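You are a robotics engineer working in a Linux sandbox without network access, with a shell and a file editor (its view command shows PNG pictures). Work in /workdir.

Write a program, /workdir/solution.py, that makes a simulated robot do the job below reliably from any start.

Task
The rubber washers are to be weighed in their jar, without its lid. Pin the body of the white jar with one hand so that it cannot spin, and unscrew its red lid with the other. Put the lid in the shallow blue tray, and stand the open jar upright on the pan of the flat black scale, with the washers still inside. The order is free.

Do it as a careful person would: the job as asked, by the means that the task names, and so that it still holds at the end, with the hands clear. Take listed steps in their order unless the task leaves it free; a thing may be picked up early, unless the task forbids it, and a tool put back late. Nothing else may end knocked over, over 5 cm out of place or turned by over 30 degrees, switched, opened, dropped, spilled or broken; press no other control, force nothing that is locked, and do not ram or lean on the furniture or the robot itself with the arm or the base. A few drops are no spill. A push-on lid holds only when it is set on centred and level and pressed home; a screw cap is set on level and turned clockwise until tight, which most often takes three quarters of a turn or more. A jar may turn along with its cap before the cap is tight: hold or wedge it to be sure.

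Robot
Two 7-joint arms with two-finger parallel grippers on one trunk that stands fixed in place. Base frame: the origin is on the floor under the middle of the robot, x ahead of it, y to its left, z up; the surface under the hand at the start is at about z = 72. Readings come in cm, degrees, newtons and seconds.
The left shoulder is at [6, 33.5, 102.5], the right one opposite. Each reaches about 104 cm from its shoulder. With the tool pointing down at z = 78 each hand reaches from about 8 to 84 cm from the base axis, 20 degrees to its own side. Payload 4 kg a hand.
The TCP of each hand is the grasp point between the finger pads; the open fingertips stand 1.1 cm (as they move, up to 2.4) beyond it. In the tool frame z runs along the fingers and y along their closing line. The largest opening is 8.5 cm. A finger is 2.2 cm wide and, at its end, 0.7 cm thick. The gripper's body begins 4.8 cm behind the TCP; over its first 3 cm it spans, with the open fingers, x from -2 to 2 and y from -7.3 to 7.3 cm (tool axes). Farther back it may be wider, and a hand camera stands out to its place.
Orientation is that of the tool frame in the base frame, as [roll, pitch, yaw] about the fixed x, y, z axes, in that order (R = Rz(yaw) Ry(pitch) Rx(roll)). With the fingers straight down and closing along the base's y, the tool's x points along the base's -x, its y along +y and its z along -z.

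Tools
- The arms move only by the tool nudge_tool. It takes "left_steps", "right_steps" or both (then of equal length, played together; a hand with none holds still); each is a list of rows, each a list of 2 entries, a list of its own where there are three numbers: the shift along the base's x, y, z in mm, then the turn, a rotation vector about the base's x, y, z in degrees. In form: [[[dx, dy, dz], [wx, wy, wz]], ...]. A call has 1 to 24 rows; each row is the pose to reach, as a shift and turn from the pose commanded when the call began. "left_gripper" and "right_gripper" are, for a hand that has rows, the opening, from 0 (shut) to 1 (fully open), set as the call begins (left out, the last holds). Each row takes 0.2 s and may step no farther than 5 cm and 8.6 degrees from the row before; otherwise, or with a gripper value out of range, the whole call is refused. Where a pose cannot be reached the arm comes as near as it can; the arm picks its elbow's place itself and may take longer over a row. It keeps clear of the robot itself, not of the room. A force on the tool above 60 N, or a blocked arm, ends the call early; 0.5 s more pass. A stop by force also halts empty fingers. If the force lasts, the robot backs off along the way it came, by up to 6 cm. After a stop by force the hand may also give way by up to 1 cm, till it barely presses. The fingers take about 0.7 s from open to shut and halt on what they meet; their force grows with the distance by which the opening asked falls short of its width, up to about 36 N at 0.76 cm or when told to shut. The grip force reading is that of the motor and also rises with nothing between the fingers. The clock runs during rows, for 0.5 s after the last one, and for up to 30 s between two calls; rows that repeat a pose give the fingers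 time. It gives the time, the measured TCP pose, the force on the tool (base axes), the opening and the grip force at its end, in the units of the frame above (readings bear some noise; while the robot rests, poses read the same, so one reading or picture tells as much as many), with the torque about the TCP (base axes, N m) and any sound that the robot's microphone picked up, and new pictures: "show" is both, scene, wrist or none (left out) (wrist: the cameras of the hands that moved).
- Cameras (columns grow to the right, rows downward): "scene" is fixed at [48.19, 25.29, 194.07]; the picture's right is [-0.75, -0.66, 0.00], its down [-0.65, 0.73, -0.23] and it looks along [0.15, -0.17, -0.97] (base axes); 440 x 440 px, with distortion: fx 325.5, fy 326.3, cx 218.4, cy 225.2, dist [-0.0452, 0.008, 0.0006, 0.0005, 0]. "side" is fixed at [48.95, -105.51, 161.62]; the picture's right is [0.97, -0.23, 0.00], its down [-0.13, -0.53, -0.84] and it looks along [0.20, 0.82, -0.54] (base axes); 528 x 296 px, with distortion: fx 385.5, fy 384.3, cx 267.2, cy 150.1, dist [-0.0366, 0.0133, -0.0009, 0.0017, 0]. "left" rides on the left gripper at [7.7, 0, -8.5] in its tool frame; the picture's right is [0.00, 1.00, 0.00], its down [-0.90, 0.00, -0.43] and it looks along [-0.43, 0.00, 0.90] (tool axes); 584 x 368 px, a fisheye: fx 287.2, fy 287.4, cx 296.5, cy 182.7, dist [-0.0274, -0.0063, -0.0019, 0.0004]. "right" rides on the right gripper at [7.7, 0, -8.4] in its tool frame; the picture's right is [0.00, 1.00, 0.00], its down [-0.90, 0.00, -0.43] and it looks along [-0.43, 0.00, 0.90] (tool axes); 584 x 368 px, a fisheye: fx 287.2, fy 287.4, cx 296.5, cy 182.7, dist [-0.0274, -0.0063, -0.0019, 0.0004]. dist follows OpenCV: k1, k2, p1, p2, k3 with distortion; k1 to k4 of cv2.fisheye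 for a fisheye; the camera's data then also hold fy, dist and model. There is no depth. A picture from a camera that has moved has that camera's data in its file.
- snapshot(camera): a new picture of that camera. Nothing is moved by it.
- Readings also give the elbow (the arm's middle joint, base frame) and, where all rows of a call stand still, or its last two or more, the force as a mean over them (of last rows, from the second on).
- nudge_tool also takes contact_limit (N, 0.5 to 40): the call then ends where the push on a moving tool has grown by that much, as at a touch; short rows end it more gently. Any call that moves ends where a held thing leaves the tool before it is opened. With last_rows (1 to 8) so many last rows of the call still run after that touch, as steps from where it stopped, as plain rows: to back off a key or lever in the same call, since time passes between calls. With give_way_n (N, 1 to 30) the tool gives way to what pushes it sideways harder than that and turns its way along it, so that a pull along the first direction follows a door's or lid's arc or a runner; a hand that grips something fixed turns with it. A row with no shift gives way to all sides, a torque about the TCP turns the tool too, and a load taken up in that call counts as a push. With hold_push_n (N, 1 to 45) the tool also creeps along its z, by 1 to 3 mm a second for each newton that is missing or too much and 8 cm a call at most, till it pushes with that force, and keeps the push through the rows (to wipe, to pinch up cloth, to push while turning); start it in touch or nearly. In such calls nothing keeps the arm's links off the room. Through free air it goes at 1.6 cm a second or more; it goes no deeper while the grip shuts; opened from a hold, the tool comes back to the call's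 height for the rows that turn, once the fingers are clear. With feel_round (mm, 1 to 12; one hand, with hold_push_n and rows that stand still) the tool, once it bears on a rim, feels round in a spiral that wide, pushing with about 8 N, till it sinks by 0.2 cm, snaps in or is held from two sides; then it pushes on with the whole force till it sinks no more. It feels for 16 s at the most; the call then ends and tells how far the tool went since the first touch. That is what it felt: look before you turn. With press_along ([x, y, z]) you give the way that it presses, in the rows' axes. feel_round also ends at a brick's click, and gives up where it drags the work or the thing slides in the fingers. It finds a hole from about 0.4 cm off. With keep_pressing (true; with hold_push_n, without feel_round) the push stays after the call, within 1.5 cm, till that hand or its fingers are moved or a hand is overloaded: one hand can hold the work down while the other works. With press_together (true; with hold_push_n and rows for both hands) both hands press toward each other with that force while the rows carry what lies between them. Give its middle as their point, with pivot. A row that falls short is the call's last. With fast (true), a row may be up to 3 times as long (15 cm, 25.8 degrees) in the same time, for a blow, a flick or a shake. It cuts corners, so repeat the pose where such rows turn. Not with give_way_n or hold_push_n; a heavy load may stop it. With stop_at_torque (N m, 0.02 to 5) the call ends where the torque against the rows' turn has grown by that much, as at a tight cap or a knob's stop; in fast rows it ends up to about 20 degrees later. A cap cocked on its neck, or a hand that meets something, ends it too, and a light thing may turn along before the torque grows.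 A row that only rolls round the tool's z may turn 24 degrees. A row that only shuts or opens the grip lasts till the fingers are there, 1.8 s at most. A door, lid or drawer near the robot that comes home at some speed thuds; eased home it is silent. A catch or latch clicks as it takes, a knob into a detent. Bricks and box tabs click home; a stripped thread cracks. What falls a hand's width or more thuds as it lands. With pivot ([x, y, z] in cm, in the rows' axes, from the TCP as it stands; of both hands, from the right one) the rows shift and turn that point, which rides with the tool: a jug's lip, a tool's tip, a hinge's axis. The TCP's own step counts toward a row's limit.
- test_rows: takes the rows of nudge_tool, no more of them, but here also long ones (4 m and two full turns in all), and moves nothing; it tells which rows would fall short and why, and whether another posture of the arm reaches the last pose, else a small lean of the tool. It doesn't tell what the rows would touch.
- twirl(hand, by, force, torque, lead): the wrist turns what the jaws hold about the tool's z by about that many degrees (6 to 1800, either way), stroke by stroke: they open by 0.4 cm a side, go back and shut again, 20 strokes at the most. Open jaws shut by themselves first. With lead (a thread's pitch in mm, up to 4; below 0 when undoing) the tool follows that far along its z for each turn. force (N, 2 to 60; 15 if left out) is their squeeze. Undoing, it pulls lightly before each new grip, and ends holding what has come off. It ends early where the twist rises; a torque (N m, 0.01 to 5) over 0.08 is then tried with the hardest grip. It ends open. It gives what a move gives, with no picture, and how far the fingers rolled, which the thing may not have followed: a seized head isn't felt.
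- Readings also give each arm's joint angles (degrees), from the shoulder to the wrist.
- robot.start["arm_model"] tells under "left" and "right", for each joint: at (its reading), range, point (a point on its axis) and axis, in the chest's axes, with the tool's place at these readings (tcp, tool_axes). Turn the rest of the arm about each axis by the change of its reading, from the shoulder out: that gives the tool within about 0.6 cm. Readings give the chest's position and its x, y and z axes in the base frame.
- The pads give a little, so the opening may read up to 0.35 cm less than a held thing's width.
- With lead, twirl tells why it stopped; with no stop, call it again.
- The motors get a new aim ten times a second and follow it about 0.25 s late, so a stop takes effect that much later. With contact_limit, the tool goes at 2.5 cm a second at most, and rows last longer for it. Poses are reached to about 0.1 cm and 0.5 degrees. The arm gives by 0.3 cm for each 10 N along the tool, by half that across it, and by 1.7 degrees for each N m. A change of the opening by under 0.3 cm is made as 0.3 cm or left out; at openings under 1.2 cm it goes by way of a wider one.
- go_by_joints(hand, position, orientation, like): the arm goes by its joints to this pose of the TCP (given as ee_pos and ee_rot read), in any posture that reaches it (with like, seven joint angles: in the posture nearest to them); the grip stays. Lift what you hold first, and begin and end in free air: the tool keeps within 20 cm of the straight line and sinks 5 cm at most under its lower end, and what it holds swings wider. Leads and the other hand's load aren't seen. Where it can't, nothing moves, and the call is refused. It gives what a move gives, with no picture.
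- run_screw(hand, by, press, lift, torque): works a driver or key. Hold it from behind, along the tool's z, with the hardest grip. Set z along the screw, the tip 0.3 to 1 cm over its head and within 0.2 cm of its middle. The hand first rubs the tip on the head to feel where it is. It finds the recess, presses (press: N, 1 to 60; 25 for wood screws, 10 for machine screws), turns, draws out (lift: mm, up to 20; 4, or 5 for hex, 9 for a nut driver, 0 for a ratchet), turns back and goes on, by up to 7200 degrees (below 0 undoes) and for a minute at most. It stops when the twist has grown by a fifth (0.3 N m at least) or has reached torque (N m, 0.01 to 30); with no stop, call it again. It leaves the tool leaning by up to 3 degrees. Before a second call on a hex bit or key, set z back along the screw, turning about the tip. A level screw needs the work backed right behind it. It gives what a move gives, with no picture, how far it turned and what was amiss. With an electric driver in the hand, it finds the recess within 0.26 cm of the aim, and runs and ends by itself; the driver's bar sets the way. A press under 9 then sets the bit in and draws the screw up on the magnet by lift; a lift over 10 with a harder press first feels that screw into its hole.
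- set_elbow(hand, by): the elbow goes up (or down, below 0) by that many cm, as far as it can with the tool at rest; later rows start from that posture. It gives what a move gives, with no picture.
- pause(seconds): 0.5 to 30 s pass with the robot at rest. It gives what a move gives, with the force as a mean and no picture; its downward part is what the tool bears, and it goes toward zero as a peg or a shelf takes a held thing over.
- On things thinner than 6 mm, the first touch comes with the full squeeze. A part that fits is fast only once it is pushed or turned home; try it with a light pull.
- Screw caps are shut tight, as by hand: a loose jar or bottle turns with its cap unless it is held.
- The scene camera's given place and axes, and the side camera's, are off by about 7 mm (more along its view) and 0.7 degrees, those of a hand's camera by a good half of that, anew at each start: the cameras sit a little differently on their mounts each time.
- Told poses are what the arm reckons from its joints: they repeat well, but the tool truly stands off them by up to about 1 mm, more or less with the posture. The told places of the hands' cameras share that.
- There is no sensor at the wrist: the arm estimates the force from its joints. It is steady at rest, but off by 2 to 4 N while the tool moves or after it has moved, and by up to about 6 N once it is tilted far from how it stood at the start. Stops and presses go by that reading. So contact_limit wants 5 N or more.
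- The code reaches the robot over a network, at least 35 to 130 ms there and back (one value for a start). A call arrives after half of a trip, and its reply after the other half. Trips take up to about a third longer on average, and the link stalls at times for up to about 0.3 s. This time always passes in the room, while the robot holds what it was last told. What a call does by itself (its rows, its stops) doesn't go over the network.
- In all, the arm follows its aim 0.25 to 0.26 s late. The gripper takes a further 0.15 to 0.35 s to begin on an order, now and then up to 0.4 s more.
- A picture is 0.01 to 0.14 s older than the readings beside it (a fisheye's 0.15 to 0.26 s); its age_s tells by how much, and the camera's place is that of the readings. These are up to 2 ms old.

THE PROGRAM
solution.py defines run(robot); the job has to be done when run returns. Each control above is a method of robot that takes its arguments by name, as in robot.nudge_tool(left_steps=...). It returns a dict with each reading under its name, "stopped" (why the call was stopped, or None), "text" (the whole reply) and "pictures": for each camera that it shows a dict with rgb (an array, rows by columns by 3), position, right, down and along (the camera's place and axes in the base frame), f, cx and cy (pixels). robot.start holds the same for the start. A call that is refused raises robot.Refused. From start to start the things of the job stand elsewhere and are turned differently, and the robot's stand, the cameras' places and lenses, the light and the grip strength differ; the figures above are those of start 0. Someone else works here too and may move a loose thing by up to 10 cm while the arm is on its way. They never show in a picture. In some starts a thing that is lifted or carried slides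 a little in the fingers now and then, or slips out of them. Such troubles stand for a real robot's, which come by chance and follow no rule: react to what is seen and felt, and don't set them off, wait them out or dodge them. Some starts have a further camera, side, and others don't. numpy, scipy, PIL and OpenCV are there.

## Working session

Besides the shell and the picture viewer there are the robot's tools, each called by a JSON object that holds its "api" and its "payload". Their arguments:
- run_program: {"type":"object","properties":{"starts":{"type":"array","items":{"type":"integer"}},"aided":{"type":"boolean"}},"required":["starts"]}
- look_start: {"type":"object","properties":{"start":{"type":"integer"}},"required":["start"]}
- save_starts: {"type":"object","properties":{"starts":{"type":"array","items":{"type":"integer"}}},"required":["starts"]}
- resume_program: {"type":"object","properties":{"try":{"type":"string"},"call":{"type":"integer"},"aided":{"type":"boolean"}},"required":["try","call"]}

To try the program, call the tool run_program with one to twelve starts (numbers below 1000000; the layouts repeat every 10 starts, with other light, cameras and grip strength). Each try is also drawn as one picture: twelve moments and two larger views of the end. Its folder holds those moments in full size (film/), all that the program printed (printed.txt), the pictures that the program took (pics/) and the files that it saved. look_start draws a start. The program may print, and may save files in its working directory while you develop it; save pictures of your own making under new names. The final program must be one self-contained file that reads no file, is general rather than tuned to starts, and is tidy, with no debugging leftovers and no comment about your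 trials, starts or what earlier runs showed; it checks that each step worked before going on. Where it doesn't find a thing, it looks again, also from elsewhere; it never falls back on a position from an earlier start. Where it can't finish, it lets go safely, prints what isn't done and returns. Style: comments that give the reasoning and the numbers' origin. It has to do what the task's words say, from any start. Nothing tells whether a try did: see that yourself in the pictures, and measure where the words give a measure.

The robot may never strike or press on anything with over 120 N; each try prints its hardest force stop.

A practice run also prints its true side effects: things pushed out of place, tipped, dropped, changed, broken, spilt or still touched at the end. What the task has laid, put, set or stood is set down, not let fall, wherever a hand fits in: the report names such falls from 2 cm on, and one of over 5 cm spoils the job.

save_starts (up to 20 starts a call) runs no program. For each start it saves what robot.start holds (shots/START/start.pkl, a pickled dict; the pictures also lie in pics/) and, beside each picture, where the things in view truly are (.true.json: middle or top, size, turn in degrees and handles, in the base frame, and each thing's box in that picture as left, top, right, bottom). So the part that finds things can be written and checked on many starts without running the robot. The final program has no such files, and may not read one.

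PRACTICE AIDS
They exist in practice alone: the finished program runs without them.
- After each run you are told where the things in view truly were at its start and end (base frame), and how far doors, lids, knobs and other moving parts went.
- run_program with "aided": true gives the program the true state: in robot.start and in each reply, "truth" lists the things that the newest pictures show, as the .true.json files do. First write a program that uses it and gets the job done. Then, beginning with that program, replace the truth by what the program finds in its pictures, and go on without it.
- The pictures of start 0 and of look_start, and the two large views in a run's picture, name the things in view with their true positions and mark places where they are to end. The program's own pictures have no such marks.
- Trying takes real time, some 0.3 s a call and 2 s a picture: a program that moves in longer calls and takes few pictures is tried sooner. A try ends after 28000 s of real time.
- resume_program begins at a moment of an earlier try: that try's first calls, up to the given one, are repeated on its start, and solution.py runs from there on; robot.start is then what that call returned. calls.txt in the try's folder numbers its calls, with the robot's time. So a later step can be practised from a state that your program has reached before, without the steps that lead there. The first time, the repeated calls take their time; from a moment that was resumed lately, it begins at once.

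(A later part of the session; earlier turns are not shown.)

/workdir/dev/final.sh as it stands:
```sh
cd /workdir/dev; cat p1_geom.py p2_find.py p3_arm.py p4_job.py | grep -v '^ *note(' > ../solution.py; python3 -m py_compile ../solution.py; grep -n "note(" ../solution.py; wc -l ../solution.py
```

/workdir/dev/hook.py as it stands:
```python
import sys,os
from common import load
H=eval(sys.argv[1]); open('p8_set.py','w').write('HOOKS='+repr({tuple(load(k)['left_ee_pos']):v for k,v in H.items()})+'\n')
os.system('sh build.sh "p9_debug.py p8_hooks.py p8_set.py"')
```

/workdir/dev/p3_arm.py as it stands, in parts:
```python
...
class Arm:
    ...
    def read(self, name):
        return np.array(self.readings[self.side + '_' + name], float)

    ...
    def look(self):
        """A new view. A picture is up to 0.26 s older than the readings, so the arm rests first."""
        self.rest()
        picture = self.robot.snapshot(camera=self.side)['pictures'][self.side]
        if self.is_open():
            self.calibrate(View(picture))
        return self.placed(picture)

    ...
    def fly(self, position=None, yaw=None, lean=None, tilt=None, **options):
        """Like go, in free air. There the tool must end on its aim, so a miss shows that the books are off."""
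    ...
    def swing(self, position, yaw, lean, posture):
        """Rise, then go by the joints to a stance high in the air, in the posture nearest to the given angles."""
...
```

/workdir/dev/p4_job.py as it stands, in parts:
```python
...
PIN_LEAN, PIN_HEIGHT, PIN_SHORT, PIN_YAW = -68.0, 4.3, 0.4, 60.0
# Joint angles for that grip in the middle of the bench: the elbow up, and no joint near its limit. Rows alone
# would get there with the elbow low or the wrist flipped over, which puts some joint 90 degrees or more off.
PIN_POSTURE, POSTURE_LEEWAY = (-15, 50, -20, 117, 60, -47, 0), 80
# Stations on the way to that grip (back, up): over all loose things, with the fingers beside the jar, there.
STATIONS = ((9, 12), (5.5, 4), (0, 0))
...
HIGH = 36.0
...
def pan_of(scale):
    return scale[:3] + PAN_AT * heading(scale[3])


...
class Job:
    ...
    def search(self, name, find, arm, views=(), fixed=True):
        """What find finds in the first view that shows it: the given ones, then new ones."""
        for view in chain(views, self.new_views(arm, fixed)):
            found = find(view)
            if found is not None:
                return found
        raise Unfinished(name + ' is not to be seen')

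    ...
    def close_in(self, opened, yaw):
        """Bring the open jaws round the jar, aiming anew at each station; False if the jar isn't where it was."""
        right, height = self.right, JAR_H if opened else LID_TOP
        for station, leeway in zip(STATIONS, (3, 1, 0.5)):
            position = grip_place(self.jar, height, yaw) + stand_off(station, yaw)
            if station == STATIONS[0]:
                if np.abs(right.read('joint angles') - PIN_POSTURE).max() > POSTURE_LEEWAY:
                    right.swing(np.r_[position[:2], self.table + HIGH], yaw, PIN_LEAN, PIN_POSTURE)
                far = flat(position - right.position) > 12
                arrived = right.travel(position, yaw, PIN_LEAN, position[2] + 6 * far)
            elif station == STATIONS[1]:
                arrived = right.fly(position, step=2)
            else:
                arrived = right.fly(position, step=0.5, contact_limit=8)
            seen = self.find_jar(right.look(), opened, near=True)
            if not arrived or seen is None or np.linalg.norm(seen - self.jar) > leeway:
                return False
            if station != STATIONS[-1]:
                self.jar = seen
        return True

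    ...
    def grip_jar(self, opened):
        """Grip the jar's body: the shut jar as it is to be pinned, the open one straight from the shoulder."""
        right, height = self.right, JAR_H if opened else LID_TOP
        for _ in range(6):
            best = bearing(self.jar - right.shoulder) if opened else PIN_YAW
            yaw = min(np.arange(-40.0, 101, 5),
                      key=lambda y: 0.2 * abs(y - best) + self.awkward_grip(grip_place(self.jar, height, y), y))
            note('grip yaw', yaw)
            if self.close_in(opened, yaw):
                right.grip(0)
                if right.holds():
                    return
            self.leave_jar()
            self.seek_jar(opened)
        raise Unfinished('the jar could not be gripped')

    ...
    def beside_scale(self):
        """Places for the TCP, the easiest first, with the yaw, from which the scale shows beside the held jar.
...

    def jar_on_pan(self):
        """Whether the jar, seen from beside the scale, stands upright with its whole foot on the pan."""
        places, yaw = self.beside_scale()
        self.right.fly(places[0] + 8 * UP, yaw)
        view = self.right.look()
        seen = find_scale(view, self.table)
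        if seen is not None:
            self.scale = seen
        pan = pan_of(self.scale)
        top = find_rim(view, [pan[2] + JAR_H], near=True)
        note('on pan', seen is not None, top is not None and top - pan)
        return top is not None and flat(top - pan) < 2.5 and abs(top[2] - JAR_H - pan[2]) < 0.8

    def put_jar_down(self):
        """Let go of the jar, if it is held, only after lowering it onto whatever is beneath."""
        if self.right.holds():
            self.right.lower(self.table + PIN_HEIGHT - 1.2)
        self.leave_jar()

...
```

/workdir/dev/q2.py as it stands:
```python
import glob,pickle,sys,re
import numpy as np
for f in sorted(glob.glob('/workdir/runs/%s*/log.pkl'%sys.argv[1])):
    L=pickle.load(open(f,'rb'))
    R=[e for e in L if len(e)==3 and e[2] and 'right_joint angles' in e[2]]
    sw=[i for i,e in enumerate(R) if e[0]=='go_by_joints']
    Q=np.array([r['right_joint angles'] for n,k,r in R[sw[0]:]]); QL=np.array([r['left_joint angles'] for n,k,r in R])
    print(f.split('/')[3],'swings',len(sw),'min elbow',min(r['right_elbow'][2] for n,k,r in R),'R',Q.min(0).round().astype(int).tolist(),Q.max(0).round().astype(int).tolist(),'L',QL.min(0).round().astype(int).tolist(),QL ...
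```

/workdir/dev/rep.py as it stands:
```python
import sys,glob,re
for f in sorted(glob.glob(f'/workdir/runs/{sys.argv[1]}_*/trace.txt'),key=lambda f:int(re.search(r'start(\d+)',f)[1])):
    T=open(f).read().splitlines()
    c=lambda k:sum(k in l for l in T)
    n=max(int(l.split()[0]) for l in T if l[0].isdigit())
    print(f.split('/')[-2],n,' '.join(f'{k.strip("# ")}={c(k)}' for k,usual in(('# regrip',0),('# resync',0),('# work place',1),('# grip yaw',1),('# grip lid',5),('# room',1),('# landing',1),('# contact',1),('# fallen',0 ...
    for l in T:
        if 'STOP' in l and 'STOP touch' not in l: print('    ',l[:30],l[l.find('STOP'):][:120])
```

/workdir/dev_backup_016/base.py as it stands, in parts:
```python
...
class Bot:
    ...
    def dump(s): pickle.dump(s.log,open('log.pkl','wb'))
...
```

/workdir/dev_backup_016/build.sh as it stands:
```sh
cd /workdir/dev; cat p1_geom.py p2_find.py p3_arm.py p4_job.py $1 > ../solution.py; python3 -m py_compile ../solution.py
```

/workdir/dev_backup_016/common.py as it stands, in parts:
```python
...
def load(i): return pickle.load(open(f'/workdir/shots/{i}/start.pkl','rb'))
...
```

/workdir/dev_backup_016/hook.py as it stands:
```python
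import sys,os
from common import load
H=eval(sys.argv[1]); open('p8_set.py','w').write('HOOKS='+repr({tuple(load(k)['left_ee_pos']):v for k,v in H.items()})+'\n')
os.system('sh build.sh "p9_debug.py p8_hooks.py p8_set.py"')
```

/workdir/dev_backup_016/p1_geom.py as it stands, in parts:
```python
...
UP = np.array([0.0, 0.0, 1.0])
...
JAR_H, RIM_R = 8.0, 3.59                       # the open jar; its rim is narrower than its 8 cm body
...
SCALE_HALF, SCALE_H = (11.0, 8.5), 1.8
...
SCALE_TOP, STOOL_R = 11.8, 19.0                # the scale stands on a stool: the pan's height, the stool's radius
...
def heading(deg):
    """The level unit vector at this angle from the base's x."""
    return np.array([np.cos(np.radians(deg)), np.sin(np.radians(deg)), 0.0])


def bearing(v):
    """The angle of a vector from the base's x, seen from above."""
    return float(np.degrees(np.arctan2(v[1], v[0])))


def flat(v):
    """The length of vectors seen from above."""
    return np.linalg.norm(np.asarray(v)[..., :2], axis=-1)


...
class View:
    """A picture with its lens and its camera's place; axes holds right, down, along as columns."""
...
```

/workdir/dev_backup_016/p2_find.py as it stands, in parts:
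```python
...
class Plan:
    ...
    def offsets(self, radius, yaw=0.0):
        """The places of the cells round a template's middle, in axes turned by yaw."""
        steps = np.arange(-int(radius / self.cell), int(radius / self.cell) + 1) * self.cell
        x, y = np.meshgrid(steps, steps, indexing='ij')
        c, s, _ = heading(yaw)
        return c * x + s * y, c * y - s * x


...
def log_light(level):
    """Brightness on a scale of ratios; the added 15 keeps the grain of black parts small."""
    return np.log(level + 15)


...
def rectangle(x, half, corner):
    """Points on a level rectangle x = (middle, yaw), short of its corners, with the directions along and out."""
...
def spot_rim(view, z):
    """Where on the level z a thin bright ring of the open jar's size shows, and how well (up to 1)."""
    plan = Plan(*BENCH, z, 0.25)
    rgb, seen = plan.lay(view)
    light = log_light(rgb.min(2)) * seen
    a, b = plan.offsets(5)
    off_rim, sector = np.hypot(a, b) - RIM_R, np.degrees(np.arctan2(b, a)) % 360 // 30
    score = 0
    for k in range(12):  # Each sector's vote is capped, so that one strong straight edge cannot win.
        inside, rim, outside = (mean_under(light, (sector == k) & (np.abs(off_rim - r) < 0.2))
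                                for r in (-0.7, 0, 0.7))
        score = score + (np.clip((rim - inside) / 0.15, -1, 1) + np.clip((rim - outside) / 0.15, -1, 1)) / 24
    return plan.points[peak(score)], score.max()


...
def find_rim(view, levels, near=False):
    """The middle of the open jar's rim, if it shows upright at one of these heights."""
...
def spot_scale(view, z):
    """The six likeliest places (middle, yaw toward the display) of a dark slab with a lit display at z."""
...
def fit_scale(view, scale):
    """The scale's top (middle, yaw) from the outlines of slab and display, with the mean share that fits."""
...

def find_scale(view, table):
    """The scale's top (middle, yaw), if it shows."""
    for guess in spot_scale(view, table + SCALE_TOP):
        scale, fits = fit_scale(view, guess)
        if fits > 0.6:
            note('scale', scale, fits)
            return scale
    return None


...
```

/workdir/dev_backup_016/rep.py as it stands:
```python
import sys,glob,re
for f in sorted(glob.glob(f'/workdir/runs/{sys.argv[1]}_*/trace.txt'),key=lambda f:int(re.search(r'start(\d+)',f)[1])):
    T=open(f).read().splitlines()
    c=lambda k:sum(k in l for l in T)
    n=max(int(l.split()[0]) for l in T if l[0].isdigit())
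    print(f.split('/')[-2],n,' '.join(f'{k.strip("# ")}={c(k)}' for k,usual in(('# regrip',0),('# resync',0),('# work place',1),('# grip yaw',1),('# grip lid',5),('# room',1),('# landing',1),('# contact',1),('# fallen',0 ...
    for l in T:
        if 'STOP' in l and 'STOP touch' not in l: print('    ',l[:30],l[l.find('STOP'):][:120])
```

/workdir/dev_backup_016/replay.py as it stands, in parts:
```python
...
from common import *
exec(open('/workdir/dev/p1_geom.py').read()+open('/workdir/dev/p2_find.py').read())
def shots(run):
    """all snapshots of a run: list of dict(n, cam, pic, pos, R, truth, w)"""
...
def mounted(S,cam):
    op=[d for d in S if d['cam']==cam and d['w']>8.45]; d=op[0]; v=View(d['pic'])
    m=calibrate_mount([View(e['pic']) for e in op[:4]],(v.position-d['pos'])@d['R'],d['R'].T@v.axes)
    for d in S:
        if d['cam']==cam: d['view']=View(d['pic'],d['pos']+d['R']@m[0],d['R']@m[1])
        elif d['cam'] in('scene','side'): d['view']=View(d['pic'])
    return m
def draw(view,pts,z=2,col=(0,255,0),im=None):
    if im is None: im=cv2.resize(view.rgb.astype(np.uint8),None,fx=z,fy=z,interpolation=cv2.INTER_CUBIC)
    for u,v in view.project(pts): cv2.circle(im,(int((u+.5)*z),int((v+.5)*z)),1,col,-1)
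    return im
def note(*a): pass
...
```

```bash
cd /workdir/dev; cat > q3.py <<'EOF'
import glob,pickle,sys,re
import numpy as np
rows=[]
for f in sorted(glob.glob('/workdir/runs/01[3-8]*/log.pkl')+glob.glob('/workdir/runs/02*/log.pkl')):
    try: L=pickle.load(open(f,'rb'))
    except Exception: continue
    R=[e for e in L if len(e)==3 and e[2] and 'right_joint angles' in e[2]]
    QL=np.array([r['left_joint angles'] for n,k,r in R])
    oor=sum(any('left hand out of reach' in str(v) for kk,v in r.items() if kk not in('text','pictures','truth')) for n,k,r in R)
    N=[e[1] for e in L if e[0]=='note']
    onp=[n[1] for n in N if n[0]=='on pan']
    print(f.split('/')[3],QL.min(0).round().astype(int).tolist(),QL.max(0).round().astype(int).tolist(),'oor',oor,onp)
EOF
python3 q3.py
```

```text
013_start0 [-22, 7, -28, 37, -55, 30, -99] [22, 69, 28, 110, 6, 89, 152] oor 0 []
013_start10 [-23, 9, -62, 47, -50, 21, -111] [16, 65, 22, 112, 29, 82, 140] oor 0 []
013_start11 [-27, -4, -25, 29, -46, 46, -81] [23, 71, 20, 109, 8, 114, 163] oor 0 []
013_start12 [-10, -10, -40, 43, -34, 35, -93] [22, 66, 3, 113, 20, 88, 143] oor 0 []
013_start13 [-15, 20, -48, 36, -37, 31, -106] [40, 69, 8, 90, 20, 96, 148] oor 0 []
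013_start14 [3, 8, -29, 66, -50, 27, -96] [42, 57, 28, 102, 8, 85, 148] oor 0 []
013_start15 [2, 1, -21, 38, -43, 41, -92] [27, 68, 23, 102, 4, 92, 156] oor 0 []
013_start16 [-16, 12, -61, 45, -35, 35, -96] [24, 65, 3, 92, 20, 89, 136] oor 0 []
013_start17 [-19, -7, -47, 34, -32, 38, -91] [16, 70, 4, 112, 20, 99, 149] oor 0 []
013_start18 [-6, 6, -24, 46, -46, 38, -90] [28, 64, 27, 98, 5, 89, 153] oor 0 []
013_start19 [6, 9, -24, 48, -47, 41, -82] [26, 65, 10, 95, 5, 91, 151] oor 0 []
013_start9 [-11, 10, -44, 44, -38, 37, -95] [28, 65, 2, 93, 11, 88, 146] oor 0 []
014_start12 [-8, -10, -40, 47, -35, 35, -93] [21, 65, 2, 113, 20, 86, 143] oor 0 [True]
014_start14 [2, 8, -29, 2, -50, 35, -109] [23, 68, 22, 104, 8, 111, 148] oor 0 [True]
014_start15 [-6, 0, -21, 40, -44, 38, -89] [28, 66, 9, 104, 4, 104, 156] oor 0 [True]
014_start18 [-8, 6, -24, 21, -51, 34, -92] [41, 71, 29, 98, 12, 111, 153] oor 0 [True]
014_start19 [-14, 9, -24, 30, -47, 41, -83] [26, 69, 10, 95, 5, 106, 151] oor 0 [True]
014_start9 [-16, 10, -44, 31, -39, 36, -92] [26, 68, 2, 93, 11, 104, 146] oor 0 []
015_start19 [-13, 9, -24, 34, -47, 41, -82] [26, 72, 10, 95, 5, 101, 151] oor 0 [True]
015_start9 [-15, 10, -44, 43, -39, 36, -94] [27, 68, 3, 94, 11, 92, 146] oor 0 [True]
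016_start20 [-23, 7, -29, 44, -44, 41, -84] [28, 68, 22, 96, 8, 92, 148] oor 0 [True, True]
016_start21 [-39, -5, -22, 30, -27, 39, -93] [15, 68, 7, 109, 15, 118, 159] oor 0 [True, True, True, True, True, True, True, True]
016_start22 [-42, -11, -42, 45, -22, 34, -111] [16, 67, -14, 113, 36, 91, 144] oor 0 [True, True, True, True, True, True, True, True]
016_start23 [-10, 18, -46, 31, -37, 42, -105] [33, 72, 20, 84, 13, 96, 143] oor 0 [True, True]
016_start24 [0, 8, -30, 26, -44, 38, -89] [29, 64, 7, 93, 8, 111, 148] oor 0 []
016_start25 [-14, 1, -24, 46, -36, 33, -101] [30, 67, 3, 104, 8, 93, 164] oor 0 [True, True, True]
017_start21 [-35, -5, -24, 40, -27, 39, -93] [15, 69, 7, 109, 7, 107, 159] oor 0 [True, True]
017_start22 [-19, -9, -34, 43, -24, 28, -120] [35, 68, -4, 113, 10, 89, 144] oor 0 [True, True]
017_start24 [0, 6, -30, 39, -43, 38, -117] [29, 68, 17, 96, 8, 85, 148] oor 0 [True]
017_start25 [-14, 1, -24, 48, -40, 38, -88] [24, 66, 3, 104, 8, 92, 164] oor 0 [True]
017_start26 [-10, 11, -28, 56, -48, 39, -77] [23, 62, 11, 100, 10, 87, 160] oor 0 [True]
017_start27 [-70, -9, -76, 32, -40, 30, -175] [48, 71, 39, 112, 40, 108, 141] oor 0 [True, True, True]
018_start40 [-25, 8, -49, 43, -36, 37, -86] [15, 68, 7, 97, 16, 84, 140] oor 0 [True]
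018_start41 [-26, -6, 18, 41, -59, 51, -156] [34, 71, 58, 108, 6, 108, -2] oor 0 [False]
018_start42 [-12, -9, -27, 48, -27, 33, -97] [17, 66, -9, 111, 10, 85, 140] oor 0 [True]
018_start43 [3, 19, -30, 42, -48, 36, -100] [47, 68, 14, 88, 10, 90, 143] oor 0 [True]
018_start44 [-4, 9, -36, 46, -41, 37, -90] [24, 68, 8, 95, 10, 87, 144] oor 0 [True]
018_start45 [-15, -1, -27, 48, -33, 35, -96] [24, 66, 2, 104, 8, 92, 147] oor 0 [True]
018_start46 [-6, 7, -14, 49, -53, 46, -74] [26, 64, 17, 92, 2, 89, 161] oor 0 [True]
018_start47 [-21, -6, -32, 38, -26, 36, -95] [14, 71, -9, 109, 6, 93, 153] oor 0 [True]
018_start48 [-14, 7, -30, 44, -42, 42, -83] [20, 68, 6, 98, 10, 89, 158] oor 0 [True]
018_start49 [-14, 10, -36, 42, -42, 38, -92] [30, 69, 7, 93, 6, 93, 155] oor 0 [False]
020_start12 [-20, -10, -40, 43, -16, 33, -107] [15, 69, -17, 112, 20, 87, 143] oor 0 [True]
020_start13 [-15, 21, -48, 40, -37, 32, -108] [43, 69, 4, 87, 20, 90, 148] oor 0 [True]
020_start14 [-1, 9, -29, 58, -46, 38, -103] [22, 62, 17, 97, 8, 85, 148] oor 0 [True]
020_start23 [-10, 18, -46, 31, -38, 43, -91] [23, 72, 4, 84, 13, 96, 143] oor 0 [True]
021_start30 [-20, 7, -16, 44, -49, 44, -88] [24, 66, 21, 96, 2, 90, 161] oor 0 [False]
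021_start31 [-46, -3, -29, 39, -22, 38, -97] [13, 70, -2, 107, 6, 105, 162] oor 0 []
021_start32 [-20, -9, -41, 49, -18, 31, -105] [14, 66, -17, 111, 19, 84, 145] oor 0 [True]
021_start33 [2, 19, -33, 41, -46, 43, -84] [27, 69, 11, 88, 11, 92, 143] oor 0 [True]
021_start35 [-12, 0, -24, 49, -38, 35, -88] [21, 66, 2, 104, 4, 92, 156] oor 0 [False]
```

```bash
cd /workdir/dev; cat > t5.py <<'EOF'
from replay import *
import os
out=[]
for r in sorted(glob.glob('/workdir/runs/01[4-8]_*')+glob.glob('/workdir/runs/02[01]_*')):
    run=os.path.basename(r)
    L=pickle.load(open(r+'/log.pkl','rb')); n=0; last_snap=None; scale=None; want=[]; before=None
    for name,kw,rep in L:
        if name=='note':
            if kw[0]=='scale': scale=np.array(kw[1])
            if kw[0]=='contact': before=scale
            if kw[0]=='on pan': want.append((last_snap,before,kw[1]))
            continue
        if name=='start': continue
        n+=1
        if name=='snapshot': last_snap=n
    if not want: continue
    S=shots(run); mounted(S,'right')
    k,sc,seen=want[0]; d=[d for d in S if d['n']==k][0]; v=d['view']
    out.append(dict(run=run,pic=d['pic'],position=v.position,axes=v.axes,scale=sc,seen=seen))
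pickle.dump(out,open('panviews.pkl','wb')); print(len(out))
EOF
python3 t5.py; cat > t6.py <<'EOF'
from replay import *
D=pickle.load(open('panviews.pkl','rb')); rng=np.random.default_rng(0); ims=[]
for d in D:
    v=View(d['pic'],d['position'],d['axes']); sc=d['scale']
    x,f=fit_scale(v,sc)
    G=spot_scale(v,sc[2]); gs=[(round(float(flat(g-sc)),1),round(fit_scale(v,g)[1],2)) for g in G]
    bad=[]
    for a in range(0,360,45):
        for dist in (3,6,10):
            y,g=fit_scale(v,sc+np.r_[dist*heading(a),0])
            if flat(y-x)>1: bad.append(g)
    print(d['run'],d['seen'],'fit %.2f moved %.2f'%(f,flat(x-sc)),'worst false %.2f'%max(bad),gs[:3])
    if not d['seen']:
        im=draw(v,rectangle(x,SCALE_HALF,0)[0],1); ims.append(im)
cv2.imwrite('/tmp/a.png',np.vstack([np.hstack(ims[:2]),np.hstack(ims[2:4])])[...,::-1])
EOF
python3 t6.py
```

```text
36
014_start12 True fit 0.71 moved 0.06 worst false 0.41 [(93.4, np.float64(0.28)), (27.0, np.float64(0.23)), (0.3, np.float64(0.71))]
014_start14 True fit 0.70 moved 0.08 worst false 0.35 [(92.5, np.float64(0.3)), (0.2, np.float64(0.7)), (2.6, np.float64(0.12))]
014_start15 True fit 0.73 moved 0.11 worst false 0.40 [(94.6, np.float64(0.28)), (0.1, np.float64(0.73)), (8.4, np.float64(0.27))]
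014_start18 True fit 0.75 moved 0.12 worst false 0.42 [(0.3, np.float64(0.75)), (92.8, np.float64(0.3)), (8.1, np.float64(0.25))]
014_start19 True fit 0.72 moved 1.64 worst false 0.42 [(8.2, np.float64(0.23)), (1.5, np.float64(0.72)), (91.7, np.float64(0.28))]
015_start19 True fit 0.70 moved 0.13 worst false 0.35 [(8.3, np.float64(0.27)), (92.5, np.float64(0.27)), (0.6, np.float64(0.7))]
015_start9 True fit 0.72 moved 0.15 worst false 0.39 [(92.6, np.float64(0.3)), (0.5, np.float64(0.71)), (8.4, np.float64(0.27))]
016_start20 True fit 0.75 moved 0.29 worst false 0.51 [(0.1, np.float64(0.75)), (10.1, np.float64(0.08)), (52.4, np.float64(0.14))]
016_start21 True fit 0.74 moved 0.12 worst false 0.34 [(94.0, np.float64(0.28)), (0.3, np.float64(0.74)), (8.0, np.float64(0.27))]
016_start22 True fit 0.69 moved 0.25 worst false 0.34 [(95.4, np.float64(0.32)), (0.2, np.float64(0.69)), (26.9, np.float64(0.22))]
016_start23 True fit 0.74 moved 0.24 worst false 0.40 [(0.2, np.float64(0.74)), (3.4, np.float64(0.13)), (7.7, np.float64(0.31))]
016_start25 True fit 0.77 moved 0.18 worst false 0.43 [(39.2, np.float64(0.24)), (93.5, np.float64(0.3)), (0.1, np.float64(0.77))]
017_start21 True fit 0.74 moved 0.11 worst false 0.41 [(94.1, np.float64(0.29)), (0.2, np.float64(0.74)), (8.0, np.float64(0.28))]
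017_start22 True fit 0.68 moved 0.25 worst false 0.42 [(95.5, np.float64(0.32)), (0.2, np.float64(0.68)), (26.1, np.float64(0.3))]
017_start24 True fit 0.72 moved 0.19 worst false 0.38 [(92.9, np.float64(0.33)), (0.5, np.float64(0.72)), (7.9, np.float64(0.29))]
017_start25 True fit 0.71 moved 0.32 worst false 0.41 [(0.1, np.float64(0.71)), (36.1, np.float64(0.23)), (8.5, np.float64(0.28))]
017_start26 True fit 0.74 moved 0.13 worst false 0.42 [(91.5, np.float64(0.24)), (38.2, np.float64(0.29)), (0.1, np.float64(0.74))]
017_start27 True fit 0.76 moved 0.13 worst false 0.37 [(0.4, np.float64(0.76)), (94.3, np.float64(0.29)), (8.0, np.float64(0.3))]
018_start40 True fit 0.77 moved 0.16 worst false 0.44 [(0.6, np.float64(0.77)), (8.4, np.float64(0.28)), (39.3, np.float64(0.2))]
018_start41 False fit 0.70 moved 0.07 worst false 0.47 [(93.8, np.float64(0.26)), (12.3, np.float64(0.23)), (27.1, np.float64(0.3))]
018_start42 True fit 0.69 moved 0.22 worst false 0.41 [(26.9, np.float64(0.21)), (0.2, np.float64(0.69)), (94.4, np.float64(0.28))]
018_start43 True fit 0.73 moved 0.06 worst false 0.35 [(0.4, np.float64(0.72)), (30.2, np.float64(0.27)), (26.7, np.float64(0.27))]
018_start44 True fit 0.71 moved 0.14 worst false 0.47 [(0.0, np.float64(0.71)), (9.0, np.float64(0.14)), (92.3, np.float64(0.23))]
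018_start45 True fit 0.71 moved 0.30 worst false 0.41 [(94.6, np.float64(0.29)), (0.1, np.float64(0.71)), (8.1, np.float64(0.25))]
018_start46 True fit 0.73 moved 0.06 worst false 0.45 [(94.0, np.float64(0.31)), (36.8, np.float64(0.21)), (8.6, np.float64(0.27))]
018_start47 True fit 0.77 moved 0.10 worst false 0.42 [(0.5, np.float64(0.77)), (94.4, np.float64(0.31)), (8.4, np.float64(0.26))]
018_start48 True fit 0.73 moved 0.32 worst false 0.41 [(0.1, np.float64(0.73)), (17.0, np.float64(0.52)), (7.3, np.float64(0.13))]
018_start49 False fit 0.72 moved 0.05 worst false 0.39 [(94.1, np.float64(0.32)), (27.8, np.float64(0.26)), (8.4, np.float64(0.26))]
020_start12 True fit 0.72 moved 0.07 worst false 0.42 [(93.9, np.float64(0.28)), (0.3, np.float64(0.72)), (27.2, np.float64(0.27))]
020_start13 True fit 0.73 moved 0.17 worst false 0.43 [(0.2, np.float64(0.73)), (2.8, np.float64(0.21)), (7.7, np.float64(0.26))]
020_start14 True fit 0.70 moved 0.14 worst false 0.40 [(0.2, np.float64(0.7)), (92.9, np.float64(0.28)), (2.6, np.float64(0.13))]
020_start23 True fit 0.74 moved 0.06 worst false 0.37 [(0.2, np.float64(0.74)), (2.8, np.float64(0.16)), (3.3, np.float64(0.21))]
021_start30 False fit 0.77 moved 0.29 worst false 0.43 [(37.3, np.float64(0.22)), (8.5, np.float64(0.28)), (31.7, np.float64(0.29))]
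021_start32 True fit 0.72 moved 0.10 worst false 0.42 [(0.2, np.float64(0.73)), (8.0, np.float64(0.29)), (93.9, np.float64(0.26))]
021_start33 True fit 0.71 moved 0.22 worst false 0.42 [(0.2, np.float64(0.71)), (8.0, np.float64(0.31)), (8.7, np.float64(0.2))]
021_start35 False fit 0.70 moved 0.24 worst false 0.46 [(94.5, np.float64(0.32)), (94.1, np.float64(0.2)), (26.3, np.float64(0.27))]
```

View /tmp/a.png

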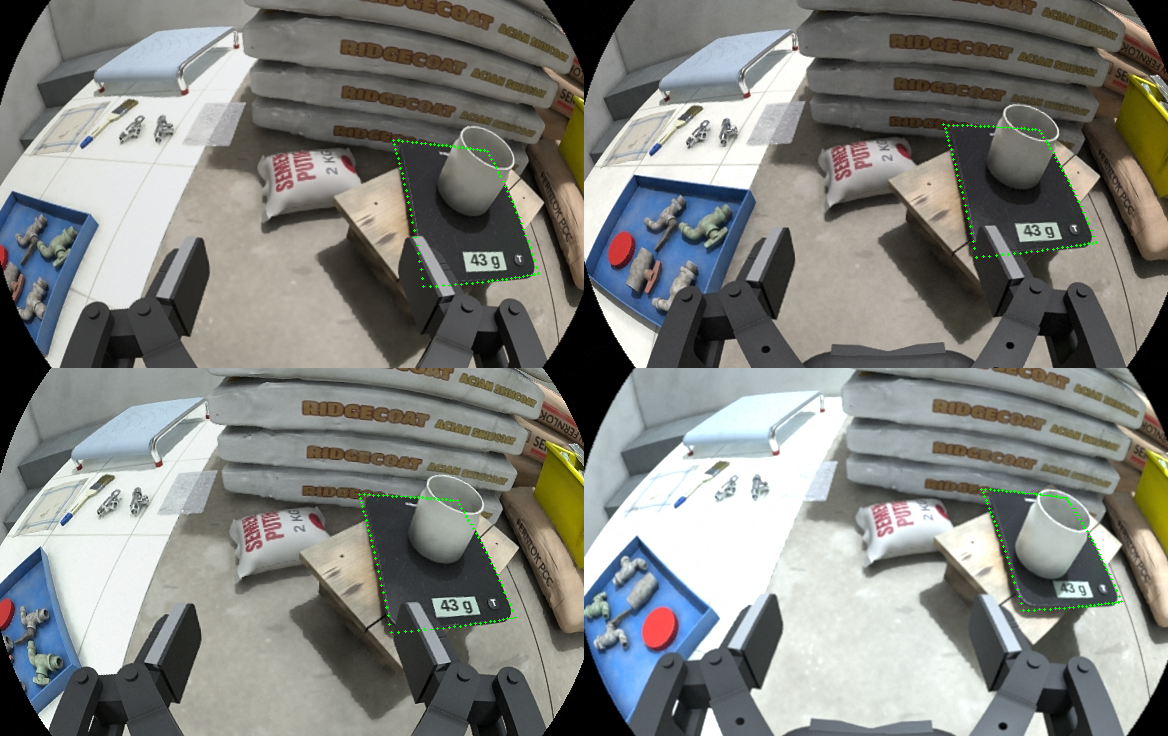

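```bash
cd /workdir/dev; python3 - <<'EOF'
p='p2_find.py'; s=open(p).read()
s=s.replace('''    light = log_light(rgb.min(2)) * seen
    a, b = plan.offsets(5)''','''    # From beyond 65 cm the rim is thinner than a pixel, and the edge of any round thing looks like it.
    light = log_light(rgb.min(2)) * (seen & (np.linalg.norm(plan.points - view.position, axis=-1) < 65))
    a, b = plan.offsets(5)''')
s=s.replace('''def find_scale(view, table):
    """The scale's top (middle, yaw), if it shows."""
    for guess in spot_scale(view, table + SCALE_TOP):''','''def find_scale(view, table, more_guesses=()):
    """The scale's top (middle, yaw), if it shows."""
    for guess in chain(spot_scale(view, table + SCALE_TOP), more_guesses):''')
open(p,'w').write(s)
p='p4_job.py'; s=open(p).read()
a=s.index("# Joint angles for that grip"); b=s.index("# Stations on the way")
s=s[:a]+'''# Rows alone would bring the arm into that stance with the elbow low or the wrist flipped to its limit. So it first
# goes by its joints to a place in the middle of its reach, in a posture with the elbow up and no joint near a limit.
READY, READY_POSTURE = (55.0, -20.0), (-15, 50, -20, 117, 60, -47, 0)
'''+s[b:]
s=s.replace('''                if np.abs(right.read('joint angles') - PIN_POSTURE).max() > POSTURE_LEEWAY:
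                    right.swing(np.r_[position[:2], self.table + HIGH], yaw, PIN_LEAN, PIN_POSTURE)
''','')
s=s.replace('''        for _ in range(6):
            best = bearing(self.jar - right.shoulder) if opened else PIN_YAW''','''        for attempt in range(6):
            if right.lean > PIN_LEAN + 1 or attempt > 1:
                right.swing(np.r_[READY, self.table + HIGH], PIN_YAW, PIN_LEAN, READY_POSTURE)
            best = bearing(self.jar - right.shoulder) if opened else PIN_YAW''')
a=s.index("    def jar_on_pan(self):"); b=s.index("    def put_jar_down(self):")
s=s[:a]+'''    def jar_on_pan(self):
        """Whether one view from beside the scale shows both, the jar upright with its whole foot on the pan."""
        places, yaw = self.beside_scale()
        for place in places:
            self.right.fly(place + 8 * UP, yaw)
            view = self.right.look()
            scale = find_scale(view, self.table, [self.scale])  # The white jar on it can mislead the search.
            top = find_rim(view, [self.scale[2] + JAR_H], near=True)
            note('on pan', scale is not None, top is not None and top - pan_of(self.scale if scale is None else scale))
            if scale is not None and top is not None:
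                self.scale, off = scale, top - JAR_H * UP - pan_of(scale)
                return flat(off) < 2.5 and abs(off[2]) < 0.8
        return False

'''+s[b:]
open(p,'w').write(s)
EOF
awk 'length>120{print FILENAME": "FNR}' p[1-4]_*.py; cat t_rim.py; cat > t7.py <<'EOF'
from replay import *
# the rim finder on recorded views: the false ring must go, the true ones must stay
for run in ('021_start31','021_start32','021_start33'):
    S=shots(run); mounted(S,'right')
    for d in S:
        if d['cam']=='right' and d['n']>95 and d['w']>8.4 and 'washer jar' in d['truth']:
            t=d['truth']['washer jar']; top=find_rim(d['view'],[80,91.8,90],True)
            print(run,d['n'],t['centre'],t['tilt'],None if top is None else top.round(1))
EOF
python3 t7.py
```

```text
from replay import *
np.set_printoptions(suppress=True)
for k in (1,2,4,5,6,8):
    S=shots(f'010_start{k}'); mounted(S,'right'); mounted(S,'left'); print('start',k)
    for d in S:
        if d['n']<95 or d['cam'] in('left','side'): continue
        v=d['view']; t=np.array(d['truth']['washer jar']['centre'])+4*UP; o=[]
        for g,sc in spot_rim(v,t[2]):
            x,a,ag=fit_rim(v,g,1.0 if d['cam']=='right' else .05, .1 if d['cam']=='right' else 1e-3)
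            o.append(f'{sc:.2f} {(x-t).round(2) if np.linalg.norm(x-t)<3 else "far"} {ag:.2f}')
        print(' ',d['n'],d['cam'],' | '.join(o))
021_start31 98 [64.5, -3.2, 76.0] 90 None
021_start31 103 [64.4, -2.9, 76.0] 90 None
021_start31 107 [64.4, -2.8, 76.0] 90 None
021_start31 111 [64.6, -3.8, 76.0] 91 None
021_start31 116 [64.4, -3.0, 76.0] 90 None
021_start31 119 [64.5, -3.4, 76.0] 90 None
021_start31 123 [64.4, -3.0, 76.0] 90 None
021_start31 128 [64.4, -3.0, 76.0] 90 None
021_start31 131 [64.4, -3.0, 76.0] 90 None
021_start31 135 [64.4, -2.9, 76.0] 90 None
021_start31 140 [64.5, -3.5, 76.0] 90 None
021_start31 143 [64.4, -3.0, 76.0] 90 None
021_start31 147 [64.5, -3.4, 76.0] 90 None
021_start31 152 [64.4, -3.0, 76.0] 90 None
021_start31 155 [64.6, -3.9, 75.9] 91 None
021_start31 159 [64.6, -3.9, 75.9] 91 None
021_start31 164 [64.4, -3.0, 76.0] 90 None
021_start31 167 [64.3, -2.7, 76.0] 90 None
021_start31 171 [64.4, -3.0, 76.0] 90 None
021_start31 176 [64.4, -3.1, 76.0] 90 None
021_start31 179 [64.4, -3.0, 76.0] 90 None
021_start32 103 [62.9, -19.3, 76.0] 0 None
021_start32 108 [62.9, -19.3, 76.0] 0 None
021_start32 112 [62.9, -19.3, 76.0] 0 [ 63.  -19.3  80. ]
021_start32 117 [62.9, -19.3, 76.0] 0 [ 62.9 -19.3  80. ]
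021_start32 122 [62.9, -19.3, 76.0] 0 [ 62.9 -19.3  80.1]
021_start32 126 [62.9, -19.3, 76.0] 0 [ 62.9 -19.3  80.2]
021_start32 131 [62.9, -19.3, 76.0] 0 [ 62.9 -19.3  80.2]
021_start32 134 [62.9, -19.3, 76.0] 0 [ 62.9 -19.3  80.2]
021_start32 139 [62.9, -19.3, 76.0] 0 [ 63.  -19.3  80.1]
021_start32 142 [62.9, -19.3, 76.0] 0 [ 62.9 -19.3  80.1]
021_start32 145 [62.9, -19.3, 76.0] 0 [ 62.9 -19.3  80. ]
021_start32 148 [62.9, -19.3, 76.0] 0 [ 63.  -19.3  80. ]
021_start32 166 [80.7, -35.7, 87.8] 0 [ 80.7 -35.7  91.9]
021_start33 110 [61.4, -4.8, 76.0] 0 [61.5 -4.7 80. ]
021_start33 115 [61.4, -4.8, 76.0] 0 [61.4 -4.7 80. ]
021_start33 118 [61.4, -4.8, 76.0] 0 [61.5 -4.7 80. ]
021_start33 121 [61.4, -4.8, 76.0] 0 [61.5 -4.7 80. ]
021_start33 124 [61.4, -4.8, 76.0] 0 [61.5 -4.7 80. ]
021_start33 143 [85.7, -35.7, 87.8] 0 [ 85.7 -35.6  91.8]
```

```bash
cd /workdir/dev; python3 hook.py "{31:[('jar',(0.5,80.8))], 32:[('jar',(1,80.8))], 35:[('stalescale',[-5,3])], 36:[('stalescale',[3,-4]),('stalejar',[0,-25])]}"; tail -1 ../solution.py | cut -c1-200
```

```text
HOOKS={(39.16, 24.15, 110.43): [('jar', (0.5, 80.8))], (51.41, 17.42, 103.5): [('jar', (1, 80.8))], (41.18, 20.46, 112.21): [('stalescale', [-5, 3])], (43.14, 15.85, 113.26): [('stalescale', [3, -4]),
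```

{"api": "run_program", "payload": {"starts": [31,32,35,36], "aided": true}}

```text
start 31: the program ran to its end; ended at 211 s after 134 calls; force stops 0; side effects: none; picture: runs/022_start31/film.png
truly, at the start (base frame, cm): washer jar middle [59.0, 5.0, 76.0], turned -70.0 degrees; washer jar lid middle [59.0, 5.0, 79.5], turned -70.0 degrees; stock tray middle [57.5, 50.0, 73.7], turned 89.0 degrees; kitchen scale pan top [75.8, -26.0, 83.8], turned -90.0 degrees; kitchen scale tare button middle [65.4, -31.5, 83.9], slid to -0.0 (shut 0.0, open 0.2); brass tap handle middle [48.4, -15.1, 73.0], turned to 0.0 degrees (shut 0.0, open 90.0); brass tap middle [44.3, -15.2, 73.4], turned -91.0 degrees; kitchen scale middle [74.0, -26.0, 82.9], turned -90.0 degrees; wooden footstool middle [75.8, -26.5, 77.0], turned -55.0 degrees; round-knob tap handle middle [50.6, 35.0, 73.7], turned to 0.0 degrees (shut 0.0, open 90.0); round-knob tap middle [51.1, 39.4, 73.7], turned 171.0 degrees; ball valve handle middle [51.3, 46.0, 73.3], turned to 0.0 degrees (shut 0.0, open 90.0); tee-handled tap handle middle [61.6, 35.6, 73.5], turned to 0.0 degrees (shut 0.0, open 90.0)
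truly, at the end (base frame, cm): washer jar middle [75.6, -25.3, 87.8], turned -107.0 degrees; washer jar lid middle [53.4, 59.7, 73.1], turned -160.0 degrees; stock tray middle [57.5, 50.0, 73.7], turned 89.0 degrees; kitchen scale pan top [75.8, -26.0, 83.8], turned -90.0 degrees; brass tap handle middle [48.4, -15.1, 73.0], turned to 0.0 degrees (shut 0.0, open 90.0); brass tap middle [44.3, -15.2, 73.4], turned -91.0 degrees; kitchen scale tare button middle [65.4, -31.5, 83.9], slid to -0.0 (shut 0.0, open 0.2); rubber washer middle [73.0, -26.2, 84.3], turned -90.0 degrees; rubber washer middle [75.3, -24.0, 84.3], turned -89.0 degrees; kitchen scale middle [74.0, -26.0, 82.9], turned -90.0 degrees; rubber washer middle [74.7, -27.8, 84.3], turned -93.0 degrees; rubber washer middle [77.2, -26.0, 84.3], turned -103.0 degrees; wooden footstool middle [75.8, -26.5, 77.0], turned -55.0 degrees; ball valve middle [51.3, 49.0, 74.1], turned -180.0 degrees; ball valve handle middle [51.3, 46.0, 73.3], turned to -0.0 degrees (shut 0.0, open 90.0); round-knob tap middle [51.1, 39.4, 73.7], turned 171.0 degrees
truly, parts that move: kitchen scale tare button slides from 0 (shut) to 2 (open) mm: -0 at the start, -0 to -0 on the way, -0 at the end; brass tap handle turns from 0 (shut) to 90 (open) degrees: 0 at the start, 0 to 0 on the way, 0 at the end; round-knob tap handle turns from 0 (shut) to 90 (open) degrees: 0 at the start, 0 to 0 on the way, 0 at the end; ball valve handle turns from 0 (shut) to 90 (open) degrees: 0 at the start, 0 to 0 on the way, -0 at the end; tee-handled tap handle turns from 0 (shut) to 90 (open) degrees: 0 at the start, 0 to 0 on the way, 0 at the end; black-lever tap handle turns from 0 (shut) to 90 (open) degrees: 0 at the start, 0 to 0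 on the way, 0 at the end
The lid lies in the tray, and the open jar stands on the scale.

start 32: the program ran to its end; ended at 249 s after 150 calls; force stops 0; side effects: none; picture: runs/022_start32/film.png
truly, at the start (base frame, cm): washer jar middle [64.0, -5.0, 76.0], turned -70.0 degrees; washer jar lid middle [64.0, -5.0, 79.5], turned -70.0 degrees; stock tray middle [55.5, 22.8, 73.7], turned 170.0 degrees; kitchen scale pan top [80.8, -36.0, 83.8], turned -90.0 degrees; brass tap middle [49.3, -25.2, 73.4], turned -91.0 degrees; ball valve middle [55.4, 16.5, 74.1], turned -99.0 degrees; brass tap handle middle [53.4, -25.1, 73.0], turned to 0.0 degrees (shut 0.0, open 90.0); ball valve handle middle [58.4, 16.0, 73.3], turned to 0.0 degrees (shut 0.0, open 90.0); black-lever tap handle middle [58.6, 25.1, 73.2], turned to 0.0 degrees (shut 0.0, open 90.0); black-lever tap middle [56.2, 29.1, 73.6], turned -127.0 degrees; round-knob tap middle [64.9, 14.7, 73.7], turned -108.0 degrees; kitchen scale tare button middle [70.4, -41.5, 83.9], slid to -0.0 (shut 0.0, open 0.2); round-knob tap handle middle [69.1, 13.5, 73.7], turned to 0.0 degrees (shut 0.0, open 90.0); tee-handled tap middle [67.3, 27.3, 73.8], turned -135.0 degrees; tee-handled tap handle middle [70.3, 24.5, 73.5], turned to 0.0 degrees (shut 0.0, open 90.0); kitchen scale middle [79.0, -36.0, 82.9], turned -90.0 degrees
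truly, at the end (base frame, cm): washer jar middle [80.4, -35.9, 87.8], turned -130.0 degrees; washer jar lid middle [46.0, 20.6, 73.1], turned -136.0 degrees; stock tray middle [55.5, 22.8, 73.7], turned 170.0 degrees; kitchen scale pan top [80.8, -36.0, 83.8], turned -90.0 degrees; brass tap handle middle [53.4, -25.1, 73.0], turned to 0.0 degrees (shut 0.0, open 90.0); brass tap middle [49.3, -25.2, 73.4], turned -91.0 degrees; kitchen scale tare button middle [70.4, -41.5, 83.9], slid to -0.0 (shut 0.0, open 0.2); kitchen scale middle [79.0, -36.0, 82.9], turned -90.0 degrees; rubber washer middle [81.5, -34.5, 84.3], turned -130.0 degrees; rubber washer middle [79.2, -37.3, 84.3], turned -130.0 degrees; rubber washer middle [81.8, -37.1, 84.3], turned -130.0 degrees; wooden footstool middle [80.8, -36.5, 77.0], turned -55.0 degrees; white cement pack middle [88.8, -15.5, 75.0]; ball valve middle [55.4, 16.5, 74.1], turned -99.0 degrees; black-lever tap middle [56.2, 29.1, 73.6], turned -127.0 degrees; black-lever tap handle middle [58.6, 25.1, 73.2], turned to 0.0 degrees (shut 0.0, open 90.0)
truly, parts that move: brass tap handle turns from 0 (shut) to 90 (open) degrees: 0 at the start, 0 to 0 on the way, 0 at the end; ball valve handle turns from 0 (shut) to 90 (open) degrees: 0 at the start, 0 to 0 on the way, 0 at the end; black-lever tap handle turns from 0 (shut) to 90 (open) degrees: 0 at the start, 0 to 0 on the way, 0 at the end; kitchen scale tare button slides from 0 (shut) to 2 (open) mm: -0 at the start, -0 to -0 on the way, -0 at the end; round-knob tap handle turns from 0 (shut) to 90 (open) degrees: 0 at the start, 0 to 0 on the way, 0 at the end; tee-handled tap handle turns from 0 (shut) to 90 (open) degrees: 0 at the start, 0 to 0 on the way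, 0 at the end
The lid lies in the tray, and the open jar stands on the scale.

start 35: the program ran to its end; ended at 275 s after 169 calls; force stops 0; side effects: none; picture: runs/022_start35/film.png
truly, at the start (base frame, cm): washer jar middle [64.0, 0.0, 76.0], turned -70.0 degrees; washer jar lid middle [64.0, 0.0, 79.5], turned -70.0 degrees; stock tray middle [63.2, 40.2, 73.7], turned -113.0 degrees; kitchen scale pan top [80.8, -31.0, 83.8], turned -90.0 degrees; brass tap middle [49.3, -20.2, 73.4], turned -91.0 degrees; brass tap handle middle [53.4, -20.1, 73.0], turned to 0.0 degrees (shut 0.0, open 90.0); kitchen scale tare button middle [70.4, -36.5, 83.9], slid to -0.0 (shut 0.0, open 0.2)
truly, at the end (base frame, cm): washer jar middle [80.7, -30.6, 87.8], turned -127.0 degrees; washer jar lid middle [63.6, 29.9, 73.1], turned -149.0 degrees; stock tray middle [63.2, 40.2, 73.7], turned -113.0 degrees; kitchen scale pan top [80.8, -31.0, 83.8], turned -90.0 degrees; brass tap handle middle [53.4, -20.1, 73.0], turned to 0.0 degrees (shut 0.0, open 90.0); brass tap middle [49.3, -20.2, 73.4], turned -91.0 degrees; kitchen scale tare button middle [70.4, -36.5, 83.9], slid to -0.0 (shut 0.0, open 0.2); kitchen scale middle [79.0, -31.0, 82.9], turned -90.0 degrees; rubber washer middle [79.6, -32.0, 84.3], turned -126.0 degrees; rubber washer middle [82.2, -31.7, 84.3], turned -127.0 degrees; wooden footstool middle [80.8, -31.5, 77.0], turned -55.0 degrees; black-lever tap middle [57.2, 42.3, 73.6], turned -49.0 degrees; white cement pack middle [88.8, -10.5, 75.0]; black-lever tap handle middle [61.6, 43.8, 73.2], turned to 0.0 degrees (shut 0.0, open 90.0); ball valve middle [69.4, 38.7, 74.1], turned -22.0 degrees; tee-handled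 tap middle [61.4, 52.7, 73.8], turned -58.0 degrees
truly, parts that move: brass tap handle turns from 0 (shut) to 90 (open) degrees: 0 at the start, 0 to 0 on the way, 0 at the end; kitchen scale tare button slides from 0 (shut) to 2 (open) mm: -0 at the start, -0 to -0 on the way, -0 at the end; black-lever tap handle turns from 0 (shut) to 90 (open) degrees: 0 at the start, 0 to 0 on the way, 0 at the end; ball valve handle turns from 0 (shut) to 90 (open) degrees: 0 at the start, 0 to 0 on the way, -0 at the end; tee-handled tap handle turns from 0 (shut) to 90 (open) degrees: 0 at the start, 0 to 0 on the way, 0 at the end; round-knob tap handle turns from 0 (shut) to 90 (open) degrees: 0 at the start, 0 to 0 on the way, 0 at the end
The lid lies in the tray, and the open jar stands on the scale.

start 36: the program ran to its end; ended at 294 s after 168 calls; force stops 0; side effects: none; picture: runs/022_start36/film.png
truly, at the start (base frame, cm): washer jar middle [64.0, 0.0, 76.0], turned -70.0 degrees; washer jar lid middle [64.0, 0.0, 79.5], turned -70.0 degrees; stock tray middle [70.4, 36.8, 73.7], turned 175.0 degrees; kitchen scale pan top [80.8, -31.0, 83.8], turned -90.0 degrees; brass tap middle [49.3, -20.2, 73.4], turned -91.0 degrees; brass tap handle middle [53.4, -20.1, 73.0], turned to 0.0 degrees (shut 0.0, open 90.0); kitchen scale tare button middle [70.4, -36.5, 83.9], slid to -0.0 (shut 0.0, open 0.2)
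truly, at the end (base frame, cm): washer jar middle [80.4, -30.6, 87.8], turned -127.0 degrees; washer jar lid middle [61.0, 33.3, 73.1], turned -137.0 degrees; stock tray middle [70.4, 36.8, 73.7], turned 175.0 degrees; kitchen scale pan top [80.8, -31.0, 83.8], turned -90.0 degrees; brass tap handle middle [53.4, -20.1, 73.0], turned to 0.0 degrees (shut 0.0, open 90.0); brass tap middle [49.3, -20.2, 73.4], turned -91.0 degrees; kitchen scale tare button middle [70.4, -36.5, 83.9], slid to -0.0 (shut 0.0, open 0.2); kitchen scale middle [79.0, -31.0, 82.9], turned -90.0 degrees; wooden footstool middle [80.8, -31.5, 77.0], turned -55.0 degrees; white cement pack middle [88.8, -10.5, 75.0]; ball valve middle [70.9, 30.5, 74.1], turned -94.0 degrees; black-lever tap middle [70.5, 43.2, 73.6], turned -121.0 degrees; black-lever tap handle middle [73.3, 39.4, 73.2], turned to 0.0 degrees (shut 0.0, open 90.0); ball valve handle middle [74.0, 30.3, 73.3], turned to -0.0 degrees (shut 0.0, open 90.0); round-knob tap middle [80.6, 29.7, 73.7], turned -103.0 degrees; tee-handled tap middle [81.7, 42.4, 73.8], turned -130.0 degrees
truly, parts that move: brass tap handle turns from 0 (shut) to 90 (open) degrees: 0 at the start, 0 to 0 on the way, 0 at the end; kitchen scale tare button slides from 0 (shut) to 2 (open) mm: -0 at the start, -0 to -0 on the way, -0 at the end; black-lever tap handle turns from 0 (shut) to 90 (open) degrees: 0 at the start, 0 to 0 on the way, 0 at the end; ball valve handle turns from 0 (shut) to 90 (open) degrees: 0 at the start, 0 to 0 on the way, -0 at the end; round-knob tap handle turns from 0 (shut) to 90 (open) degrees: 0 at the start, 0 to 0 on the way, 0 at the end; tee-handled tap handle turns from 0 (shut) to 90 (open) degrees: 0 at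 the start, 0 to 0 on the way, 0 at the end
The lid lies in the tray, and the open jar stands on the scale.
```

```bash
cd /workdir/dev; python3 rep.py 022; python3 q2.py 022; grep -h "swing refused" ../runs/022*/trace.txt | wc -l; grep -n "swing\|READY\|HIGH" p[34]_*.py
```

```text
022_start31 130 grip yaw=2 EXTRA=0 ['True [-0.05, 0.23, 7.78]'] OK
022_start32 146 resync=1 grip yaw=3 ['True [-0.38, -0.24, 8.04]'] OK
022_start35 165 work place=3 grip yaw=2 contact=2 EXTRA=0 ['False [-0.07, 0.23, 8.05]', 'False [0.06, 0.11, 7.99]', 'False [-0.02, 0.19, 7.99]', 'False [-0.05, 0.2, 8.0]', 'True [-0.06, 0.12, 7.96]'] OK
022_start36 164 grip yaw=3 contact=2 EXTRA=0 ['False [-0.22, 0.15, 7.99]', 'False [-0.3, 0.21, 8.08]', 'False [-0.27, 0.2, 8.09]', 'False [-0.21, 0.15, 7.95]', 'True [-0.26, 0.07, 7.95]'] OK
022_start31 swings 1 min elbow 119.1 R [-17, 20, -9, 110, -57, -84, -48] [67, 67, 18, 139, 98, -43, 10] L [-44, -3, -29, 40, -21, 38, -98] [13, 70, -2, 107, 6, 105, 162]
022_start32 swings 2 min elbow 115.1 R [-26, -5, -61, 104, -84, -100, -49] [21, 73, 4, 145, 98, 37, 54] L [-21, -10, -41, 49, -16, 30, -109] [16, 66, -18, 111, 19, 84, 145]
022_start35 swings 1 min elbow 118.18 R [-18, 2, -19, 103, -64, -84, -49] [34, 68, 2, 145, 98, -30, 42] L [-12, 0, -24, 50, -44, 32, -63] [4, 66, 2, 115, 4, 92, 156]
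022_start36 swings 1 min elbow 118.77 R [-35, 1, -16, 97, -64, -83, -49] [30, 67, 12, 139, 98, -25, 42] L [-8, 10, -26, 43, -45, 44, -82] [23, 66, 10, 94, 7, 92, 149]
0
p3_arm.py:160:            self.fly(yaw=yaw, lean=0.0)  # A leaning hand would swing its wrist through a wide arc.
p3_arm.py:165:    def swing(self, position, yaw, lean, posture):
p3_arm.py:176:            note('swing refused')
p4_job.py:11:READY, READY_POSTURE = (55.0, -20.0), (-15, 50, -20, 117, 60, -47, 0)
p4_job.py:22:HIGH = 36.0
p4_job.py:72:            arm.travel(np.array([x, y, self.table + HIGH]), yaw, -35, self.table + 28)
p4_job.py:210:                right.swing(np.r_[READY, self.table + HIGH], PIN_YAW, PIN_LEAN, READY_POSTURE)
```

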